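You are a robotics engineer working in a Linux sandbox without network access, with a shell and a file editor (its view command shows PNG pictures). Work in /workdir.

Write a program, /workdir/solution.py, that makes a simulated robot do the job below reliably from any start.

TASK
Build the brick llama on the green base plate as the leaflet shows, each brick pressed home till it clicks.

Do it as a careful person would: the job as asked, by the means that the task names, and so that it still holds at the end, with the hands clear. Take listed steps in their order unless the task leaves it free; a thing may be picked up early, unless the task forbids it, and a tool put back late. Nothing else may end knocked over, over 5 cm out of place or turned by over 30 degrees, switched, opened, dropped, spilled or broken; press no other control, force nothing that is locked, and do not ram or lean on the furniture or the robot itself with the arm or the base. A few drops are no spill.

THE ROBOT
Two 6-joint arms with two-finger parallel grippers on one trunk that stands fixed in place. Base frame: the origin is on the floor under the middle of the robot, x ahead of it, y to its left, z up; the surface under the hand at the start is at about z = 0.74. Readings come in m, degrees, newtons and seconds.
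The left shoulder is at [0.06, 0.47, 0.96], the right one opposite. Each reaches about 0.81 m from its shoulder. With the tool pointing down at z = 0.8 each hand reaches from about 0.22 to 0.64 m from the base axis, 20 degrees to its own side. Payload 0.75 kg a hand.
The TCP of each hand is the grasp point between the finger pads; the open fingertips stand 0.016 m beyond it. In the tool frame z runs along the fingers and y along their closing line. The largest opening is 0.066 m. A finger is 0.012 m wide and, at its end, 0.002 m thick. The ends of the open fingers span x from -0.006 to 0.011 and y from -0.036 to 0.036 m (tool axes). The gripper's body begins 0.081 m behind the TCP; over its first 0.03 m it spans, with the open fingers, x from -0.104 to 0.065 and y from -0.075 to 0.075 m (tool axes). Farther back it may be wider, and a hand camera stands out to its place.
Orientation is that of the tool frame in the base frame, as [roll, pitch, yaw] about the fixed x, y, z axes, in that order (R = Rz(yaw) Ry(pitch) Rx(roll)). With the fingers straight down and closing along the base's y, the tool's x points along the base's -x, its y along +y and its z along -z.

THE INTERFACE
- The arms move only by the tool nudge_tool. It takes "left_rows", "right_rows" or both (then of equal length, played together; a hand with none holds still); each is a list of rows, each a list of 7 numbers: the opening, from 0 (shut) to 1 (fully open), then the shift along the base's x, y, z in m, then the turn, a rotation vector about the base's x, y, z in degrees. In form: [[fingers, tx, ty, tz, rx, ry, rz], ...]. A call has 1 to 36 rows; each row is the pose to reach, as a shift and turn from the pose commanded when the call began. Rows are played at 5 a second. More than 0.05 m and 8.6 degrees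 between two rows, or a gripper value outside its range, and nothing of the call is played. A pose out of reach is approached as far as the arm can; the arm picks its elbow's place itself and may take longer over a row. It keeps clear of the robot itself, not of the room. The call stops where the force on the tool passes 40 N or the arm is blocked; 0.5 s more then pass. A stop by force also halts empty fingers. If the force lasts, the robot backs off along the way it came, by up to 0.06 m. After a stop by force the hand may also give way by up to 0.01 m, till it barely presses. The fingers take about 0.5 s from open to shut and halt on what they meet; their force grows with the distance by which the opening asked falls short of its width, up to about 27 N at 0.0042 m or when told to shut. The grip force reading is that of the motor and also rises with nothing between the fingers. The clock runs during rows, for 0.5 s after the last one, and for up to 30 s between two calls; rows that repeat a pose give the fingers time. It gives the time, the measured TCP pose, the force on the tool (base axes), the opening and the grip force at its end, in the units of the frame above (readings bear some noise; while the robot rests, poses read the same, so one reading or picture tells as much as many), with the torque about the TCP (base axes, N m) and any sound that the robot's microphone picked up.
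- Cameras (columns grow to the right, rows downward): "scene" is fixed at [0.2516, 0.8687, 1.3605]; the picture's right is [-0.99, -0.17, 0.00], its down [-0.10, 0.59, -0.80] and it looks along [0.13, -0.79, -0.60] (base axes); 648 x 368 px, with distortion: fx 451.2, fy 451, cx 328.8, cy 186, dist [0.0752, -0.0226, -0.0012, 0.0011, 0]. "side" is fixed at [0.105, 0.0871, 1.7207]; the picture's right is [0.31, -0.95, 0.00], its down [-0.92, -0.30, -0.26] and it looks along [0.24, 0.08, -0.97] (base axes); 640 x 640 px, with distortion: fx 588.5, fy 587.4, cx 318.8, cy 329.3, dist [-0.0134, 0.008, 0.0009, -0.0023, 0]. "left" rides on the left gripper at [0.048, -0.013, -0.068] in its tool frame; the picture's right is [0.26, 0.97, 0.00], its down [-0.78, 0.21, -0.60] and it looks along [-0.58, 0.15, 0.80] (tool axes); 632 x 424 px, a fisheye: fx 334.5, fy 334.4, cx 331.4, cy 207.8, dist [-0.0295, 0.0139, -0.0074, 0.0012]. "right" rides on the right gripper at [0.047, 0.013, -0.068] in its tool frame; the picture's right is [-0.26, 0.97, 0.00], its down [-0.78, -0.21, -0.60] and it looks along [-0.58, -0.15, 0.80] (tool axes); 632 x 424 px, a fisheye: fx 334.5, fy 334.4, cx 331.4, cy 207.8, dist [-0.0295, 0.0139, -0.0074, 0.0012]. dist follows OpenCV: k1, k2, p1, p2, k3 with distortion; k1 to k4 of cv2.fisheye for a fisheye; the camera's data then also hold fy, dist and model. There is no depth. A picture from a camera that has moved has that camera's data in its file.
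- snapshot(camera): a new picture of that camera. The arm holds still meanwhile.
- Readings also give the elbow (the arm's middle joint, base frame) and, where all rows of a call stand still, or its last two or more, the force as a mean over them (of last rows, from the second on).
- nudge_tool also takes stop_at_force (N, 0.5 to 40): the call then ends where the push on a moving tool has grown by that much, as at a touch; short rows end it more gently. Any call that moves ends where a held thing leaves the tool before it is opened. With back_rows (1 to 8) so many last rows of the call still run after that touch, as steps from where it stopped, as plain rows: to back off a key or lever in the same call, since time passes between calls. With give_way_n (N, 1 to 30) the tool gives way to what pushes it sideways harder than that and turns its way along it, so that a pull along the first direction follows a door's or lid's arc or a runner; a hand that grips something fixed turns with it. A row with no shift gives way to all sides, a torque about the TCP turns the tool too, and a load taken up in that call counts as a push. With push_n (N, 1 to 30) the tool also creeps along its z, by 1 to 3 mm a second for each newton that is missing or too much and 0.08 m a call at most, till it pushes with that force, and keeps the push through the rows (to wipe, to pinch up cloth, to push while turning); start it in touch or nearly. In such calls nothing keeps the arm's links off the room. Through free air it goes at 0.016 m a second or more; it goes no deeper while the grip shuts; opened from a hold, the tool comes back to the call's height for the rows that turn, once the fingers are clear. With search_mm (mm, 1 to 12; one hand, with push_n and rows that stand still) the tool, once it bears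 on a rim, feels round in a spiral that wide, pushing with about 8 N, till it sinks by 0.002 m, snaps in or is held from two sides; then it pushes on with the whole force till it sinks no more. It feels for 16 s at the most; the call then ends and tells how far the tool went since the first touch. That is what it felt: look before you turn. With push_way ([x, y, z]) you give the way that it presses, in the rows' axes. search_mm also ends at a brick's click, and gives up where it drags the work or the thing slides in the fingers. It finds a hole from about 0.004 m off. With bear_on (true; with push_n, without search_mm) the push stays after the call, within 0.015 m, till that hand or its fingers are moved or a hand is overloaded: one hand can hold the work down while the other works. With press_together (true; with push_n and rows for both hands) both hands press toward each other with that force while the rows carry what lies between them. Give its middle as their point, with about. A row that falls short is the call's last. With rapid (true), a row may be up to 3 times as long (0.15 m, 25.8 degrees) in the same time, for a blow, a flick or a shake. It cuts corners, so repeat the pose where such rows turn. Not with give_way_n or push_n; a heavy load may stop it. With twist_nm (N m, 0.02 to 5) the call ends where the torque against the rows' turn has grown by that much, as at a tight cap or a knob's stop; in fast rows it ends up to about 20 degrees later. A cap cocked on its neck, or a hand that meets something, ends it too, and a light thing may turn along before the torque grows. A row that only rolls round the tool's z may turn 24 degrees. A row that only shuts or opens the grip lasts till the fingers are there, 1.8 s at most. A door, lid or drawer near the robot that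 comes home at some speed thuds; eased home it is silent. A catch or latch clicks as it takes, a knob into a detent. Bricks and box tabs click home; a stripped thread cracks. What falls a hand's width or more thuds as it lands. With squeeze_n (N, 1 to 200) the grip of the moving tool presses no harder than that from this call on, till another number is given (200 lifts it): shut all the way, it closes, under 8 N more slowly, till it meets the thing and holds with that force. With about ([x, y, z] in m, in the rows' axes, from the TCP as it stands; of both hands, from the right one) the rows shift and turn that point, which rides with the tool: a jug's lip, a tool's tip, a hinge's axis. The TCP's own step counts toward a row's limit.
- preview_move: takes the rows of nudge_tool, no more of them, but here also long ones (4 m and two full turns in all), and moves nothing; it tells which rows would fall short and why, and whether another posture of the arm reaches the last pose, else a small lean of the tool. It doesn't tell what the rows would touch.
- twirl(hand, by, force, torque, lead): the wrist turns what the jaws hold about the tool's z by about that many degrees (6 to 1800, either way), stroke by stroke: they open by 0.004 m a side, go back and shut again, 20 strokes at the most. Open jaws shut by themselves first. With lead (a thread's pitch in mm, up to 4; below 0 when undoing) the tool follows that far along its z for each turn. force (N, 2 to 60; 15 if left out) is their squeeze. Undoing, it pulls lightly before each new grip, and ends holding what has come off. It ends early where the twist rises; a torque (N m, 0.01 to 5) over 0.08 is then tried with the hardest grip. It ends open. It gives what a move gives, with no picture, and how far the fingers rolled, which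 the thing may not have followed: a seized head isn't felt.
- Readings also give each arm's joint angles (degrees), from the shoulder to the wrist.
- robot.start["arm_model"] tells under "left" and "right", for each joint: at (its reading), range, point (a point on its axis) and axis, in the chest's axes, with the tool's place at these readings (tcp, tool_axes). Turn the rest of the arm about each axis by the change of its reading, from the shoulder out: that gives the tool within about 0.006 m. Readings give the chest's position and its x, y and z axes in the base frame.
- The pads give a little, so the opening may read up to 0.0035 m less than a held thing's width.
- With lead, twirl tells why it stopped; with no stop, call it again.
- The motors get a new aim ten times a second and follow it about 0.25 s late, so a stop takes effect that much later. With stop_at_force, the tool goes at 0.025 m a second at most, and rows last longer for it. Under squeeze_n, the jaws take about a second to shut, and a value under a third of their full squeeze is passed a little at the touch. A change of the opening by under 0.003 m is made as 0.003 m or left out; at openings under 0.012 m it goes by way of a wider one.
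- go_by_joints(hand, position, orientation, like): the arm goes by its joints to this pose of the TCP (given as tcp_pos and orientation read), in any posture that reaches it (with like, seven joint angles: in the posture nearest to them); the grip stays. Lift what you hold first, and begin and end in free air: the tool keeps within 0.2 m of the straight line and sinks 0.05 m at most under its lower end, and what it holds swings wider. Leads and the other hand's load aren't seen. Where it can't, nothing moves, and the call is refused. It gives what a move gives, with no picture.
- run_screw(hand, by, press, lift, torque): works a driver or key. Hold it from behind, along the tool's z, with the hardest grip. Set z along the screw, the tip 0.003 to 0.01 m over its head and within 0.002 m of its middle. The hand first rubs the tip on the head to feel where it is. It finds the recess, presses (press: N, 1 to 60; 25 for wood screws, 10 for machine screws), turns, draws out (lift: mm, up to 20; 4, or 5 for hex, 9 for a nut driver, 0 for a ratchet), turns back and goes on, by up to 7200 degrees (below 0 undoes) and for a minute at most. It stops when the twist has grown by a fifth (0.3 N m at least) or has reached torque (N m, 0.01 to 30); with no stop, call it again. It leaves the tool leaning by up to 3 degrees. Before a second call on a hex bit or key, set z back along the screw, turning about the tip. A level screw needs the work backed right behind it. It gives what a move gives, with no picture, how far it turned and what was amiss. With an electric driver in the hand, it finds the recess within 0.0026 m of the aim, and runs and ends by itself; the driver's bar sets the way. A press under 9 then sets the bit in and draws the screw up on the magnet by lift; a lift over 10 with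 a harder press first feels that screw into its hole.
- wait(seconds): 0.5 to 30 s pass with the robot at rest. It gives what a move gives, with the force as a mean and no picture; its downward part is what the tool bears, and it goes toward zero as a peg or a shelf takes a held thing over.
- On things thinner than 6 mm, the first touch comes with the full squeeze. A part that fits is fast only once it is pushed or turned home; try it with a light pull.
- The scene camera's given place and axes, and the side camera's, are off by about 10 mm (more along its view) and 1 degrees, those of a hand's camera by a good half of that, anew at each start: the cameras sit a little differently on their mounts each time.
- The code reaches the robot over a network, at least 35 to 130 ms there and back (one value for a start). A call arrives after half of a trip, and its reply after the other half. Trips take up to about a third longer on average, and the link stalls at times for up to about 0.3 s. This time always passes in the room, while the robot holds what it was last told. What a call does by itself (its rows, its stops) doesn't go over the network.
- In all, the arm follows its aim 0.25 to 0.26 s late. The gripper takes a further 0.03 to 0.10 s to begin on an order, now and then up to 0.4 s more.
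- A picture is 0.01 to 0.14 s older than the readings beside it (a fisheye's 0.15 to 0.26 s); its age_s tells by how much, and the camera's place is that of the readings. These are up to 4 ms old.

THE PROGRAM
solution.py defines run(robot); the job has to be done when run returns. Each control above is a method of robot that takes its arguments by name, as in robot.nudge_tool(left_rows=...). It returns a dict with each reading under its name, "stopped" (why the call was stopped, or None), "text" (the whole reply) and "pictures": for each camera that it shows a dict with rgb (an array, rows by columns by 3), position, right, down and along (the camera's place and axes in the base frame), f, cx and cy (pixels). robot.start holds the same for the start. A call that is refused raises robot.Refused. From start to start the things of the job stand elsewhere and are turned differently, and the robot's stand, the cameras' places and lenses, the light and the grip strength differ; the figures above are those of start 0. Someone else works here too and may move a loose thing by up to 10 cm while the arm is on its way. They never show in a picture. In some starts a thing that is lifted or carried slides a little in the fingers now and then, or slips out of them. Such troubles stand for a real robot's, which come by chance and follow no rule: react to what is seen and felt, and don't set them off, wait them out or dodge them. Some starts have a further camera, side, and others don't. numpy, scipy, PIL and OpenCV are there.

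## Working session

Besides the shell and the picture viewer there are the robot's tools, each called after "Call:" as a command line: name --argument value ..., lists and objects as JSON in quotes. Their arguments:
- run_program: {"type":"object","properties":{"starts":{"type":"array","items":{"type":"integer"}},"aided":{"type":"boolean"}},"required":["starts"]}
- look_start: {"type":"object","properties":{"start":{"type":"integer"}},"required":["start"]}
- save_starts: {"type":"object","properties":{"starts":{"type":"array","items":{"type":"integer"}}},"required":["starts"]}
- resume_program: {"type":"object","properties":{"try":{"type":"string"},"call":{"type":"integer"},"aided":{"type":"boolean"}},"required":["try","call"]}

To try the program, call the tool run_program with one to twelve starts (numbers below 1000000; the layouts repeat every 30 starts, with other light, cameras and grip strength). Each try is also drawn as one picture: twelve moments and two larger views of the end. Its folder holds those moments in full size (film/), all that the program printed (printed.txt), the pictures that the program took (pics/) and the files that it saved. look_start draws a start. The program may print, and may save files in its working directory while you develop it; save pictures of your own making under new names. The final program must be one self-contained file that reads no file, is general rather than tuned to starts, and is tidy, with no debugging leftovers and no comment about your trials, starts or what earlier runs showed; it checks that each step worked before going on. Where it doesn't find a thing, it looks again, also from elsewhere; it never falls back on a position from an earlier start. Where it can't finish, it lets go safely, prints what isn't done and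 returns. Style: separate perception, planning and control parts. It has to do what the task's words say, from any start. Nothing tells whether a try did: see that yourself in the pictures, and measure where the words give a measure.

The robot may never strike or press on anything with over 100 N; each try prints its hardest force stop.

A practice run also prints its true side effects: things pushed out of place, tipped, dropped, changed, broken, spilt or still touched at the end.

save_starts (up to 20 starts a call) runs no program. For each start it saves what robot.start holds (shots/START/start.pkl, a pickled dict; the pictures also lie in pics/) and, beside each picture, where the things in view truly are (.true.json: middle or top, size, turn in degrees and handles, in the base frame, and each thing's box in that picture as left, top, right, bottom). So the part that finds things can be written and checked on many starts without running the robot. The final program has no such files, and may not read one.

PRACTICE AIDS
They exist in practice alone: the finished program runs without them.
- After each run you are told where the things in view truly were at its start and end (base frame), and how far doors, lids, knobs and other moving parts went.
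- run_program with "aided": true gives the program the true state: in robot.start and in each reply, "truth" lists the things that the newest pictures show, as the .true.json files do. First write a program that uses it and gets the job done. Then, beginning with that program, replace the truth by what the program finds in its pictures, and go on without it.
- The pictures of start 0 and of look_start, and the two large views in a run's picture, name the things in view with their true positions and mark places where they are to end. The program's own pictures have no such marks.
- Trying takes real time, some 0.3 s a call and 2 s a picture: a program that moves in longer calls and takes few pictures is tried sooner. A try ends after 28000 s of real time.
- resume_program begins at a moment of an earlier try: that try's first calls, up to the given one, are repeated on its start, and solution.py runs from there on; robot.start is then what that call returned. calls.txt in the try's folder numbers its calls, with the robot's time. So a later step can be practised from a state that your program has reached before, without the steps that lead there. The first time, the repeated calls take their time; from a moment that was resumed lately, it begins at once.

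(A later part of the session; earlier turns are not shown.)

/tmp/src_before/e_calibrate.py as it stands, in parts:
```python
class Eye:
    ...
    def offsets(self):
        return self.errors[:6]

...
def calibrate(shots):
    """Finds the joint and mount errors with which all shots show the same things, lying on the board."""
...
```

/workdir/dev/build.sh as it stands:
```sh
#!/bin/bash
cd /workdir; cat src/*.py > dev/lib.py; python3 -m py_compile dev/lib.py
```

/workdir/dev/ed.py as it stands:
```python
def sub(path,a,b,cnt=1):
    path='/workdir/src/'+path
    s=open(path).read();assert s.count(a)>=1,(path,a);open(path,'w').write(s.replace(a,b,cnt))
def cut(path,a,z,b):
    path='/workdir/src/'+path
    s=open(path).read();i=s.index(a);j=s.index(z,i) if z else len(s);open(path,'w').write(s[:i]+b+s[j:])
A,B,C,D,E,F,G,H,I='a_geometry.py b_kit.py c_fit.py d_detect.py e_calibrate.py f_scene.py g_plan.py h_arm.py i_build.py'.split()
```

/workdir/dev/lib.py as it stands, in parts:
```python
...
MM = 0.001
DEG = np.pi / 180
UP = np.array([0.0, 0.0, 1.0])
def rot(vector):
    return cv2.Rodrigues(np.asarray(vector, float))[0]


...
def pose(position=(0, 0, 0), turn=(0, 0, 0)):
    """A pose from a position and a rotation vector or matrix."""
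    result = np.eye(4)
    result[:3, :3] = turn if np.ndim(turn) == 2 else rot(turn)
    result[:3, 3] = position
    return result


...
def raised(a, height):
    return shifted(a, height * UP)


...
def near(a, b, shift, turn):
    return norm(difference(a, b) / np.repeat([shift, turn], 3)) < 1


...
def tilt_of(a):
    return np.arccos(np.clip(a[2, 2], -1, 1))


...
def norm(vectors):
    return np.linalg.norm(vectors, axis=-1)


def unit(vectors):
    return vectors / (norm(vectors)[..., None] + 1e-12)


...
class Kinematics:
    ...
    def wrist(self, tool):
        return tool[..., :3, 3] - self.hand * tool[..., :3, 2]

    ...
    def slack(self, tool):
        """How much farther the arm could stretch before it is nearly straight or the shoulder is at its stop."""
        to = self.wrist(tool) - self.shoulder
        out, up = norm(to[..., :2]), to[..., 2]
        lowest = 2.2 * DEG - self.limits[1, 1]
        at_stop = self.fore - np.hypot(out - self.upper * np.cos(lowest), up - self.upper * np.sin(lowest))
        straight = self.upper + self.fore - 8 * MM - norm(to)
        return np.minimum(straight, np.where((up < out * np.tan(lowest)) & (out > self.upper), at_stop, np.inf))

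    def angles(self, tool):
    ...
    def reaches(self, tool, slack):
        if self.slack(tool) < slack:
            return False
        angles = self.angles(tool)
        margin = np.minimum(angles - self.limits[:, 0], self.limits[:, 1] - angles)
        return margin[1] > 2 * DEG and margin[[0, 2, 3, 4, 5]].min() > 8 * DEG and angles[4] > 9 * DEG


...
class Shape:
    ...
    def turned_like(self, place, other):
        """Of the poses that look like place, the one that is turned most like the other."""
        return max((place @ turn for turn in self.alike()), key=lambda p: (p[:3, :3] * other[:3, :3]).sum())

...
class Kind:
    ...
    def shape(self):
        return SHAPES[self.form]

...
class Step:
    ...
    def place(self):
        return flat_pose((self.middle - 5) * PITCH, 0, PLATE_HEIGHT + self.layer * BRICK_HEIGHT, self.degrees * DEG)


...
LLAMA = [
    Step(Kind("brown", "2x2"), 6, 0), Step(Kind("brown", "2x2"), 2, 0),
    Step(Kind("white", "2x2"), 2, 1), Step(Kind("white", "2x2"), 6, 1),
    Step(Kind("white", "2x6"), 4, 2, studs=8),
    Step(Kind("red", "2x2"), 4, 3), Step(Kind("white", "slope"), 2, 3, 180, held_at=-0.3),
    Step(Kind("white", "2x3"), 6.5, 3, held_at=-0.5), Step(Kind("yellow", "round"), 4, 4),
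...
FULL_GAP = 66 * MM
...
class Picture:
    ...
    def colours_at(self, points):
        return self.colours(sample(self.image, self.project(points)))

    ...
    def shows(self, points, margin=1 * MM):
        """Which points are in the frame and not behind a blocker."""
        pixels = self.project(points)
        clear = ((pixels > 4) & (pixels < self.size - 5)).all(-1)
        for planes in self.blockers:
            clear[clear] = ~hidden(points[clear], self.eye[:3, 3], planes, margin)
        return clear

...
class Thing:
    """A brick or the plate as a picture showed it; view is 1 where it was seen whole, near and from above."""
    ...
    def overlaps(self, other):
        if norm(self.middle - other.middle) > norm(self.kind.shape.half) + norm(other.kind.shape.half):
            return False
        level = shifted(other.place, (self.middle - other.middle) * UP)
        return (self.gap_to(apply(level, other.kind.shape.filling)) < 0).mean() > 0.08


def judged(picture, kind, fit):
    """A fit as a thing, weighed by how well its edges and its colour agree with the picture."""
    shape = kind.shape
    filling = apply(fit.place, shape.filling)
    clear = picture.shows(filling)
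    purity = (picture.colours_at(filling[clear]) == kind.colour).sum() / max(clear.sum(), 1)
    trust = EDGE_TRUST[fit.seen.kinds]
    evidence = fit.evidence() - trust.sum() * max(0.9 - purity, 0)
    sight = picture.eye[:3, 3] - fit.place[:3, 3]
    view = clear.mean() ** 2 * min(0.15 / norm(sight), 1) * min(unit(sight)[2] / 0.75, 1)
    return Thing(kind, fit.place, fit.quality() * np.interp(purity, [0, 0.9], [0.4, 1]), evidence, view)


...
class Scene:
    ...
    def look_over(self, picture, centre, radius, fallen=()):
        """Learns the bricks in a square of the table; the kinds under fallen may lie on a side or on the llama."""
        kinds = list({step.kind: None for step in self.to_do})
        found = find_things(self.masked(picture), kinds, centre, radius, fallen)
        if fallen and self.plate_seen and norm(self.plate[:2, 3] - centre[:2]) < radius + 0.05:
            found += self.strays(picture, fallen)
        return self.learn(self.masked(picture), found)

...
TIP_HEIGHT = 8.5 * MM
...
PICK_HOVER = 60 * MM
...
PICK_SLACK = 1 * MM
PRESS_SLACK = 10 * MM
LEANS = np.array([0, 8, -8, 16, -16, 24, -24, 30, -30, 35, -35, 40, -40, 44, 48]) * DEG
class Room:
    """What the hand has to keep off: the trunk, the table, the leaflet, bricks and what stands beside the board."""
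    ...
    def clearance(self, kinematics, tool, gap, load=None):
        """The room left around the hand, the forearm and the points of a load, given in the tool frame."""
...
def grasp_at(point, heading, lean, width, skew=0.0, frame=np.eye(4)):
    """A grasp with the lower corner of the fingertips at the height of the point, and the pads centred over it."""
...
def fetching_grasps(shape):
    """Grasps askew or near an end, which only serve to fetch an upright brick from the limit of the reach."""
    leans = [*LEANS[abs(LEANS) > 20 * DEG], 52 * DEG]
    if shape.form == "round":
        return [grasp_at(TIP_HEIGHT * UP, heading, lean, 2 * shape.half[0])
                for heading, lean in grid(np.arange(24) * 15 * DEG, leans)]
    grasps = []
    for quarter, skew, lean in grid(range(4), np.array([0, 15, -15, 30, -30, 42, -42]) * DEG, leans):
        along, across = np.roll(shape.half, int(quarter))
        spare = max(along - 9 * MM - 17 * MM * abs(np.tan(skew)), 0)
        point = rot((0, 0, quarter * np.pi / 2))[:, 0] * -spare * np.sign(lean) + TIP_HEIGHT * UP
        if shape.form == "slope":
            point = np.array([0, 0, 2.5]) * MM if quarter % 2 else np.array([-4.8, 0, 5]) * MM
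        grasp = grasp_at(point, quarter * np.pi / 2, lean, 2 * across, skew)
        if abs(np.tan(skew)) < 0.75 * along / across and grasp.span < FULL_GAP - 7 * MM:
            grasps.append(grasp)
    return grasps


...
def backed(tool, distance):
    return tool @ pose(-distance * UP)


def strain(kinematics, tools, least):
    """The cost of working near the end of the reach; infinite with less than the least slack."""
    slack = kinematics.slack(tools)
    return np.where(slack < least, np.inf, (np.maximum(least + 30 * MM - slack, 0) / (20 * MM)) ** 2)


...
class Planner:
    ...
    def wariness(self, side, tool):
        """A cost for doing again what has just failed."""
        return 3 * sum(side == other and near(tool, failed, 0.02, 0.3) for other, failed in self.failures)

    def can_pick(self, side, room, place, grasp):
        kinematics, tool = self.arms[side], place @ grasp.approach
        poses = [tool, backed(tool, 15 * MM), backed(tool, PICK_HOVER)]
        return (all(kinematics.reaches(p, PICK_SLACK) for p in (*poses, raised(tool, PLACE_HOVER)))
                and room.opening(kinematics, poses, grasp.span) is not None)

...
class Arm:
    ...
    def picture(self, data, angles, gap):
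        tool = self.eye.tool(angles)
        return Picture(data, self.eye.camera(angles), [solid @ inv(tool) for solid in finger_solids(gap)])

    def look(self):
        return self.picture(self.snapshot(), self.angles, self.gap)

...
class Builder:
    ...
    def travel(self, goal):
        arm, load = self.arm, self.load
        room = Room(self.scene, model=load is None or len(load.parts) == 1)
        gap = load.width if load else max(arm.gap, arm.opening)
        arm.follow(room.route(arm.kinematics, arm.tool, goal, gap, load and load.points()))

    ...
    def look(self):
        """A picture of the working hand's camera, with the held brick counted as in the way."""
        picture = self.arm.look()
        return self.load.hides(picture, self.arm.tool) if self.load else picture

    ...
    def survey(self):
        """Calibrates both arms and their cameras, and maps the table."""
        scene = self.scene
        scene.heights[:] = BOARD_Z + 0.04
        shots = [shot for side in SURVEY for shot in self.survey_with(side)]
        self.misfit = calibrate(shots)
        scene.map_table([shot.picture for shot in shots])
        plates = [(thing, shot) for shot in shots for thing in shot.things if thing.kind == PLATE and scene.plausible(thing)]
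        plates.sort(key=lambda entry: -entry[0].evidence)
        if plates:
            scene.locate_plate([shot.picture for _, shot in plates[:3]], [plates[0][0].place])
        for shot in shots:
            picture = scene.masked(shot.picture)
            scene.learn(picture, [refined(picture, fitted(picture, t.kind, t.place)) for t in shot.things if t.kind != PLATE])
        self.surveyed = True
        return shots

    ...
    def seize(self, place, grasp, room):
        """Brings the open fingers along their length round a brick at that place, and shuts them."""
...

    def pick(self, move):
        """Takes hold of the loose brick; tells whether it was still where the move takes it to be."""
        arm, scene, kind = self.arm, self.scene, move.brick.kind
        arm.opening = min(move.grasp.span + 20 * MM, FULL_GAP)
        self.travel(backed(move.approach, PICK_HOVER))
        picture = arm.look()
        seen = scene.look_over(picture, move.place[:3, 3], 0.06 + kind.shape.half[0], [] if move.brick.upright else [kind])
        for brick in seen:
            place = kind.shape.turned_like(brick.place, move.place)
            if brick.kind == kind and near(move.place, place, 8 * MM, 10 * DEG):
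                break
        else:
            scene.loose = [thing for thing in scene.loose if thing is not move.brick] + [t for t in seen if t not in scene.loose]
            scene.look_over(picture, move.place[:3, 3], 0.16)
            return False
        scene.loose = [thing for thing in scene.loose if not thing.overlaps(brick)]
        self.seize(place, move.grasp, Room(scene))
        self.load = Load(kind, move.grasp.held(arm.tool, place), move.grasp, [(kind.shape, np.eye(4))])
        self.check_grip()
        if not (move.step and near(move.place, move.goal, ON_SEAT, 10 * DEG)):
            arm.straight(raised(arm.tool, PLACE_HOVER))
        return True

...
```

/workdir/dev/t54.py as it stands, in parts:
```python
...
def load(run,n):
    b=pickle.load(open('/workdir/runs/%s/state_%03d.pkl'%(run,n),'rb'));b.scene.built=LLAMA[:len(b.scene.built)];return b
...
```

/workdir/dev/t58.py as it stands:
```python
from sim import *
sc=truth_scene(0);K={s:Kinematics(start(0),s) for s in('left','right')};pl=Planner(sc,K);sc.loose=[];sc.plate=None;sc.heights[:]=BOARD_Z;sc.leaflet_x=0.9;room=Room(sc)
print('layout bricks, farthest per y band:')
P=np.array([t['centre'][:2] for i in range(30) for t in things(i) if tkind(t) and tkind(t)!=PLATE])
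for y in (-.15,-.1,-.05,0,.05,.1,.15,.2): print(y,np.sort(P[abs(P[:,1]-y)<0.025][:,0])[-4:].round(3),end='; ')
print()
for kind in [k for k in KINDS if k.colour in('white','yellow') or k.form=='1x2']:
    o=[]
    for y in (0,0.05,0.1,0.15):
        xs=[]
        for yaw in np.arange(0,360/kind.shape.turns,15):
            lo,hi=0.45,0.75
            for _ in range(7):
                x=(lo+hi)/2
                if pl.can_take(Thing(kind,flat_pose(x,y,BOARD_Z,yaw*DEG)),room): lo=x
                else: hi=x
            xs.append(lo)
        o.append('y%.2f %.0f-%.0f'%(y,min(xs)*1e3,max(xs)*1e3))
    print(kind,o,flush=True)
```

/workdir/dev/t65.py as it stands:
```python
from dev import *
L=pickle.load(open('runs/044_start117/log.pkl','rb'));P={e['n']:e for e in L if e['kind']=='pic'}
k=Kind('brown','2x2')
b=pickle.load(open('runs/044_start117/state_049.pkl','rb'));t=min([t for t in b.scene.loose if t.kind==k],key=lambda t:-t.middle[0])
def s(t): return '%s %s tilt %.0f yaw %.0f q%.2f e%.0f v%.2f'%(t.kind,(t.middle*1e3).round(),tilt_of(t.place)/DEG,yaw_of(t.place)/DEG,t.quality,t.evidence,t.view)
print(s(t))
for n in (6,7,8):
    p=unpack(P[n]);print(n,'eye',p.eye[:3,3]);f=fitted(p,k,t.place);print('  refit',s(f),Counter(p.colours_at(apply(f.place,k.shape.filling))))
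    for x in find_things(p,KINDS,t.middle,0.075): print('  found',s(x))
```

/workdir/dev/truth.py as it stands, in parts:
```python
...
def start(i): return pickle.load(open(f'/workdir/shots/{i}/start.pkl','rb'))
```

```bash
cd /workdir && cat > dev/t66.py <<'E'
from dev import *
b=pickle.load(open('runs/044_start114/state_242.pkl','rb'));sc=b.scene;sc.built=LLAMA[:len(sc.built)];p=b.planner
t=[t for t in sc.loose if t.kind==LLAMA[7].kind][0];room=Room(sc,[t])
for s,K in p.arms.items():
    print(s,K.shoulder,K.upper,K.fore,K.hand,'limits',(K.limits/DEG).round(1).tolist(),'offsets',b.arms[s].eye.offsets/DEG)
print(pickle.load(open('shots/24/start.pkl','rb'))['arm_model']['right']['range'])
K=p.arms['right']
for g in fetching_grasps(t.kind.shape):
    tool=t.place@g.approach
    if K.slack(tool)>-4*MM:
        print(round(g.lean/DEG),round(g.skew/DEG),'slacks',[round(float(K.slack(x))*1e3,1) for x in (tool,backed(tool,.015),backed(tool,.06),raised(tool,.04))],'reaches',[bool(K.reaches(x,-1)) for x in (tool,backed(tool,.06),raised(tool,.04))],'clear %.1f'%(room.clearance(K,tool,g.span+7*MM)*1e3),'angles',K.angles(tool)/DEG,'wrist dist %.1f'%(norm(K.wrist(tool)-K.shoulder)*1e3))
E
python3 dev/t66.py; grep -l "out of reach" runs/0[34]*/notes.txt; grep -h "out of reach" runs/0[2-4]*/notes.txt | head -5 | cut -c1-300; timeout 400 python3 dev/t58.py
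```

```text
right [ 0.06 -0.47  0.96] 0.3058700050675123 0.29995022920477993 0.19973156986315407 limits [[-175.0, 175.0], [-182.8, -8.8], [-9.2, 166.8], [-175.0, 175.0], [-105.0, 126.0], [-175.0, 175.0]] offsets [ 0.41  0.16 -0.17  0.06 -1.35  2.43]
left [0.06 0.47 0.96] 0.30590601497845715 0.30002381572135245 0.1997130441408371 limits [[-175.0, 175.0], [-182.8, -8.8], [-9.2, 166.8], [-175.0, 175.0], [-105.1, 125.9], [-175.1, 174.9]] offsets [-0.74  0.15  0.13  3.33  0.08  1.06]
[[-175.0, 175.0], [-104.0, 70.0], [0.0, 0.0], [2.0, 178.0], [-175.0, 175.0], [-105.0, 126.0], [-175.0, 175.0]]
52 15 slacks [-0.3, 13.7, 55.0, 13.9] reaches [True, True, True] clear 2.5 angles [ 43.98 -10.87  35.22 -45.27  21.05  53.82] wrist dist 577.4
48 30 slacks [-3.1, 10.9, 52.3, 9.4] reaches [False, True, True] clear 4.6 angles [39.52 -9.89 30.69  0.95 21.43 -2.61] wrist dist 584.2
52 30 slacks [1.5, 16.1, 59.4, 15.7] reaches [True, False, True] clear -1.7 angles [ 39.47 -11.47  36.29   2.16  13.42  -3.82] wrist dist 575.7
    t307 ["left hand out of reach, approached as far as the arm can: row 7 (row 7: the arm would meet the robot's body; short by 0.01 m and 0.0 degrees)"]
    t347 ["left hand out of reach, approached as far as the arm can: row 12 (row 12: the arm would meet the robot's body; short by 0.004 m and 0.0 degrees)"]
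    t377 ['left hand out of reach, approached as far as the arm can: row 2 (row 2: joint 6 at its end (1 is at the shoulder); short by 0.013 m and 1.0 degrees)']
    t395 ['left hand out of reach, approached as far as the arm can: row 4 (row 4: the arm is stretched; short by 0.001 m and 7.0 degrees)']
    t395 ['left hand out of reach, approached as far as the arm can: row 4 (row 4: the arm is stretched; short by 0.001 m and 7.0 degrees)']
layout bricks, farthest per y band:
-0.15 [0.59 0.6  0.61 0.63]; -0.1 [0.57 0.57 0.58 0.59]; -0.05 [0.59 0.59 0.61 0.63]; 0 [0.58 0.58 0.62 0.63]; 0.05 [0.59 0.59 0.62 0.62]; 0.1 [0.59 0.6  0.62 0.64]; 0.15 [0.6  0.61 0.61 0.64]; 0.2 [0.6  0.61 0.65 0.65]; 
white 2x2 ['y0.00 621-630', 'y0.05 656-668', 'y0.10 687-698', 'y0.15 715-724']
white 2x6 ['y0.00 640-673', 'y0.05 619-703', 'y0.10 621-734', 'y0.15 645-748']
white slope ['y0.00 609-623', 'y0.05 647-663', 'y0.10 677-696', 'y0.15 708-722']
white 2x3 ['y0.00 623-642', 'y0.05 656-677', 'y0.10 689-705', 'y0.15 715-734']
yellow round ['y0.00 621-621', 'y0.05 659-659', 'y0.10 689-689', 'y0.15 717-717']
brown 1x2 ['y0.00 621-630', 'y0.05 656-668', 'y0.10 687-698', 'y0.15 715-724']
```

```bash
cd /workdir && cat > dev/e73.py <<'E'
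from ed import *
sub(A,'lowest = 2.2 * DEG - self.limits[1, 1]','lowest = 0.9 * DEG - self.limits[1, 1]')
sub(A,'return margin[1] > 2 * DEG and margin[[0, 2, 3, 4, 5]].min() > 8 * DEG and angles[4] > 9 * DEG','return margin[1] > 0.7 * DEG and margin[[0, 2, 3, 4, 5]].min() > 7 * DEG and angles[4] > 8 * DEG')
sub(G,'PRESS_SLACK = 10 * MM','PRESS_SLACK = 14 * MM')
sub(G,'''def strain(''','''def hovering(tool):
    """The pose from which a hand looks at what it is about to grasp: back along its fingers, and not too flat."""
    excess = max(np.pi - tilt_of(tool) - 42 * DEG, 0)
    return backed(pose(tool[:3, 3], rot(excess * unit(np.cross(UP, tool[:3, 2]))) @ tool[:3, :3]), PICK_HOVER)


def strain(''')
sub(G,'poses = [tool, backed(tool, 15 * MM), backed(tool, PICK_HOVER)]','poses = [tool, backed(tool, 15 * MM), hovering(tool)]')
sub(I,'self.travel(backed(move.approach, PICK_HOVER))','self.travel(hovering(move.approach))',2)
sub(G,'spare = max(along - 9 * MM - 17 * MM','spare = max(along - 7.5 * MM - 17 * MM')
sub(G,'''        return [grasp_at(TIP_HEIGHT * UP, heading, lean, 2 * shape.half[0])''','''        return [grasp_at(height, heading, lean, 2 * shape.half[0])''')
sub(G,'''* -spare * np.sign(lean) + TIP_HEIGHT * UP''','''* -spare * np.sign(lean) + height''')
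sub(G,'''    leans = [*LEANS[abs(LEANS) > 20 * DEG], 52 * DEG]
''','''    leans, height = [*LEANS[abs(LEANS) > 20 * DEG], 52 * DEG], 10 * MM * UP
''')
sub(I,'''        self.misfit = calibrate(shots)
''','''        self.misfit = calibrate(shots)
        for arm in self.arms.values():
            arm.kinematics.limits += arm.eye.offsets[:, None]
''')
sub(D,'''    clear = picture.shows(filling)
    purity = (picture.colours_at(filling[clear]) == kind.colour).sum() / max(clear.sum(), 1)
''','''    clear = picture.shows(filling)
    colours = picture.colours_at(filling[clear])
    shade = min((colours == "black").sum(), len(colours) / 2)
    purity = (colours == kind.colour).sum() / max(len(colours) - shade, 1)
''')
E
cd dev && python3 e73.py && cd .. && sh dev/build.sh && sed -i 's/backed(tool,.06)/hovering(tool)/g' dev/t66.py && python3 dev/t66.py | tail -n +4 && python3 dev/t65.py && timeout 400 python3 dev/t58.py | tail -6; sed -n 1,92p src/e_calibrate.py
```

```text
48 15 slacks [0.9, 14.2, 39.7, 12.4] reaches [True, True, True] clear 9.0 angles [ 43.79  -9.99  30.77 -32.58  26.46  41.17] wrist dist 584.1
52 15 slacks [5.3, 19.2, 40.4, 18.6] reaches [True, True, True] clear 4.0 angles [ 44.07 -11.44  36.09 -45.95  20.89  54.58] wrist dist 576.0
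48 30 slacks [2.3, 16.2, 43.0, 13.8] reaches [True, True, True] clear 6.1 angles [ 39.59 -10.52  31.7    0.82  21.05  -2.43] wrist dist 582.8
52 30 slacks [7.2, 21.7, 43.6, 20.5] reaches [True, True, True] clear -0.2 angles [ 39.55 -12.04  37.18   1.96  13.1   -3.58] wrist dist 574.2
52 42 slacks [-2.1, 11.8, 33.1, 10.7] reaches [False, True, True] clear -5.0 angles [ 35.94  -8.92  30.51  36.    21.87 -45.49] wrist dist 584.5
brown 2x2 [627. -30. 754.] tilt 1 yaw 59 q0.62 e56 v0.60
6 eye [ 0.52 -0.12  0.83]
  refit brown 2x2 [627. -31. 755.] tilt 1 yaw 59 q0.61 e51 v0.61 Counter({np.str_('brown'): 43, np.str_('black'): 26, np.str_('white'): 6})
  found brown 2x2 [627. -31. 755.] tilt 1 yaw 59 q0.61 e52 v0.61
  found white 2x3 [620.  43. 751.] tilt 4 yaw 163 q0.43 e19 v0.35
7 eye [ 0.49 -0.12  0.91]
  refit brown 2x2 [628. -30. 754.] tilt 1 yaw 59 q0.62 e55 v0.60 Counter({np.str_('brown'): 71, np.str_('white'): 4})
  found brown 2x2 [627. -30. 754.] tilt 1 yaw 60 q0.62 e55 v0.60
  found white 2x3 [616.  37. 756.] tilt 1 yaw 163 q0.53 e37 v0.27
8 eye [ 0.52 -0.12  0.83]
  refit brown 2x2 [628. -31. 755.] tilt 0 yaw 59 q0.62 e53 v0.61 Counter({np.str_('brown'): 42, np.str_('black'): 27, np.str_('white'): 6})
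  found brown 2x2 [627. -31. 755.] tilt 0 yaw 59 q0.62 e53 v0.61
  found white 2x3 [617.  35. 756.] tilt 1 yaw 163 q0.57 e45 v0.34
white 2x2 ['y0.00 628-640', 'y0.05 666-680', 'y0.10 694-710', 'y0.15 724-736']
white 2x6 ['y0.00 647-680', 'y0.05 633-717', 'y0.10 626-748', 'y0.15 652-748']
white slope ['y0.00 614-630', 'y0.05 654-668', 'y0.10 682-701', 'y0.15 712-727']
white 2x3 ['y0.00 630-652', 'y0.05 663-689', 'y0.10 696-720', 'y0.15 722-745']
yellow round ['y0.00 630-630', 'y0.05 668-668', 'y0.10 701-701', 'y0.15 727-727']
brown 1x2 ['y0.00 628-640', 'y0.05 663-680', 'y0.10 691-710', 'y0.15 720-736']


class Eye:
    """Where an arm's tool and camera truly are, given the angles that its motors read."""

    def __init__(self, kinematics, mount):
        self.kinematics = kinematics
        self.mount = mount
        self.errors = np.zeros(12)

    @property
    def offsets(self):
        return self.errors[:6]

    def tool(self, angles):
        return self.kinematics.tool(angles + self.offsets)

    def camera(self, angles):
        return self.tool(angles) @ self.mount @ pose(self.errors[6:9], self.errors[9:])


@dataclass(eq=False)
class Shot:
    """A picture with the arm's readings, and the things found in it."""

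    eye: Eye
    angles: np.ndarray
    picture: Picture
    things: list = field(default_factory=list)

    def correct(self):
        """Moves the picture and its things to where the eye's present errors put them."""
        change = self.eye.camera(self.angles) @ inv(self.picture.eye)
        self.picture.eye = change @ self.picture.eye
        self.picture.blockers = [planes @ inv(change) for planes in self.picture.blockers]
        for thing in self.things:
            thing.place = change @ thing.place


def landmarks_of(shots):
    """Groups the clear findings of the shots by thing, as lists of (number of the shot, thing, its place)."""
    findings = [(k, t) for k, shot in enumerate(shots) for t in shot.things if t.evidence > 15 and t.quality > 0.45]
    groups = []
    for k, thing in sorted(findings, key=lambda finding: -finding[1].evidence):
        options = []
        for group in groups:
            _, first, there = group[0]
            if first.kind == thing.kind and all(k != other for other, _, _ in group):
                place = thing.kind.shape.turned_like(thing.place, there)
                step = difference(there, place)
                options.append((norm(step[:2]) / (35 * MM) + abs(step[5]) / (25 * DEG), group, place))
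        misfit, group, place = min(options, key=lambda option: option[0], default=(2, None, None))
        if misfit < 1:
            group.append((k, thing, place))
        else:
            groups.append([(k, thing, thing.place)])
    return groups


def calibrate(shots):
    """Finds the joint and mount errors with which all shots show the same things, lying on the board."""
    eyes = list(dict.fromkeys(shot.eye for shot in shots))
    groups = landmarks_of(shots)
    if not groups:
        return np.inf
    sightings = [(k, n, thing.kind.shape.box[[0, 3, 5, 6]], place)
                 for n, group in enumerate(groups) for k, thing, place in group]
    which_shot, which_group, corners = (np.array([sighting[i] for sighting in sightings]) for i in range(3))
    rays = unit(np.array([apply(inv(shots[k].picture.eye) @ place, box) for k, _, box, place in sightings]))
    error_size = np.tile(np.repeat([2 * DEG, 0.7 * MM, 0.3 * DEG], [6, 3, 3]), len(eyes))
    count = len(error_size)

    def misfit(values, width):
        for eye, errors in zip(eyes, values[:count].reshape(-1, 12)):
            eye.errors = errors
        marks = values[count:].reshape(-1, 6)
        turns = Rotation.from_euler("xyz", marks[:, 3:]).as_matrix()
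        points = corners @ turns[which_group].transpose(0, 2, 1) + marks[which_group, None, :3]
        cameras = np.array([inv(shot.eye.camera(shot.angles)) for shot in shots])
        seen = (unit(apply(cameras[which_shot], points)) - rays).reshape(len(rays), -1) / 0.002
        lying = (marks[:, 2:5] - [BOARD_Z, 0, 0]) / [0.4 * MM, 0.5 * DEG, 0.5 * DEG]
        softened = [part / np.sqrt(1 + (norm(part)[:, None] / width) ** 2) for part in (seen, lying)]
        return np.r_[softened[0].ravel(), softened[1].ravel(), values[:count] / error_size]

    values = np.r_[np.concatenate([eye.errors for eye in eyes]),
                   np.ravel([(*group[0][2][:2, 3], BOARD_Z, 0, 0, yaw_of(group[0][2])) for group in groups])]
    for width in (100, 15, 4):
        values = least_squares(misfit, values, x_scale=0.01, max_nfev=8, args=(width,)).x
    rest = misfit(values, np.inf)[:rays.size].reshape(len(rays), -1)
    for shot in shots:
        shot.correct()
    return np.median(norm(rest))
```

```bash
cd /workdir && cat > dev/e74.py <<'E'
from ed import *
cut(I,'    def pick(self, move):','        self.seize(place, move.grasp','''    def confirm(self, move):
        """Looks for the brick of a move under the hand and gives its place; None if it is not where it was.

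        If it could not be made out from here before, and has since been seen again from elsewhere, that counts.
        """
        scene, brick, shape = self.scene, move.brick, move.brick.kind.shape
        picture = self.arm.look()
        seen = scene.look_over(picture, brick.middle, 0.06 + shape.half[0], [] if brick.upright else [brick.kind])
        for thing in seen:
            place = shape.turned_like(thing.place, move.place)
            if thing.kind == brick.kind and near(move.place, place, 8 * MM, 10 * DEG):
                return place
        if self.planner.wariness(move.side, move.approach) and not any(map(brick.overlaps, seen)):
            return move.place
        self.planner.failures.append((move.side, move.approach))
        scene.loose = [t for t in scene.loose if t is not brick] + [t for t in seen if t not in scene.loose]
        scene.look_over(picture, brick.middle, 0.16)
        return None

    def pick(self, move):
        """Takes hold of the loose brick; tells whether it was still where the move takes it to be."""
        arm, scene, kind = self.arm, self.scene, move.brick.kind
        arm.opening = min(move.grasp.span + 20 * MM, FULL_GAP)
        self.travel(hovering(move.approach))
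        place = self.confirm(move)
        if place is None:
            return False
        scene.loose = [thing for thing in scene.loose if not thing.overlaps(Thing(kind, place))]
''')
E
cd dev && python3 e74.py && cd .. && sh dev/build.sh && (timeout 560 python3 dev/sim2.py 7 0 1 > /tmp/a.txt 2>&1 & timeout 560 python3 dev/sim2.py 8 0 1 > /tmp/b.txt 2>&1; wait); cat /tmp/a.txt /tmp/b.txt | wc -l; cat /tmp/a.txt /tmp/b.txt | grep -E "FAIL|\?|^2[47] |Error"; cat /tmp/a.txt /tmp/b.txt | awk '{s+=$3} END {print s/NR}'; grep -n "def truth_scene" -A12 dev/sim.py
```

```text
60
24 7 19 3s  (r44s15) MOVED (l52) L (r16) L L L L (l35) L L L L L L L L L 
27 7 23 6s  (r44s15) (l44) (l24) L (l35) L L (r) L L L L L MOVED (r) L (l35) L (r35) L L L L 
24 8 19 3s  (r48s15) (l30) L (r8) L L L L (l30) MOVED L L L L L L L L L 
27 8 23 5s  (l44) (l24) (l35) L (r-40) L L (r-16) L L L L MOVED L (r) L (l35) L (r35) L L L L 
19.9167
2:def truth_scene(i):
3-    sc=Scene();tr=[(tkind(t),t) for t in things(i) if tkind(t)]
4-    sc.loose=[Thing(k,level_pose(t),evidence=50) for k,t in tr if k!=PLATE];sc.plate=[level_pose(t) for k,t in tr if k==PLATE][0]
5-    P=np.array([t['centre'][:2] for k,t in tr]);b=BOARDS.get(i)
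6-    x0,yc=b
7-    sc.board=np.insert(hull_planes(grid([x0,x0+0.33],[yc-0.25,yc+0.25])),2,0,axis=1);sc.leaflet_x=x0+0.40
8-    xs,ys=(np.arange(a,b+0.05,sc.CELL) for a,b in AREA.T);C=grid(xs,ys,[0]);sc.heights=np.where((abs(C[:,1]-yc+0.015)<0.285),BOARD_Z,np.where(C[:,1]>yc,BULKY_Z,CLOTH_Z)).reshape(len(xs),-1);return sc
9-BOARDS=pickle.load(open('/workdir/dev/boards.pkl','rb'))
10-def level_pose(t): return flat_pose(*t['centre'][:2],BOARD_Z,np.radians(t['yaw']))
11-def simulate(i,verbose=False):
12-    sc=truth_scene(i);K={s:Kinematics(start(i),s) for s in('left','right')};pl=Planner(sc,K);out='';t0=time.time();n=0
13-    while sc.to_do and n<45:
14-        m=pl.next_move();n+=1
```

```bash
cd /workdir && ls && wc -l src/*.py && cat dev/plain.py && cat dev/build.sh
```

```text
dev
pics
runs
shots
solution.py
src
start0
v
   209 src/a_geometry.py
   250 src/b_kit.py
   258 src/c_fit.py
   232 src/d_detect.py
    92 src/e_calibrate.py
   162 src/f_scene.py
   500 src/g_plan.py
   168 src/h_arm.py
   521 src/i_build.py
  2392 total
import sys; sys.path.insert(0,'/workdir/dev')
from dev import *
def run(robot):
    drive(DBuilder(robot))
#!/bin/bash
cd /workdir; cat src/*.py > dev/lib.py; python3 -m py_compile dev/lib.py
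```

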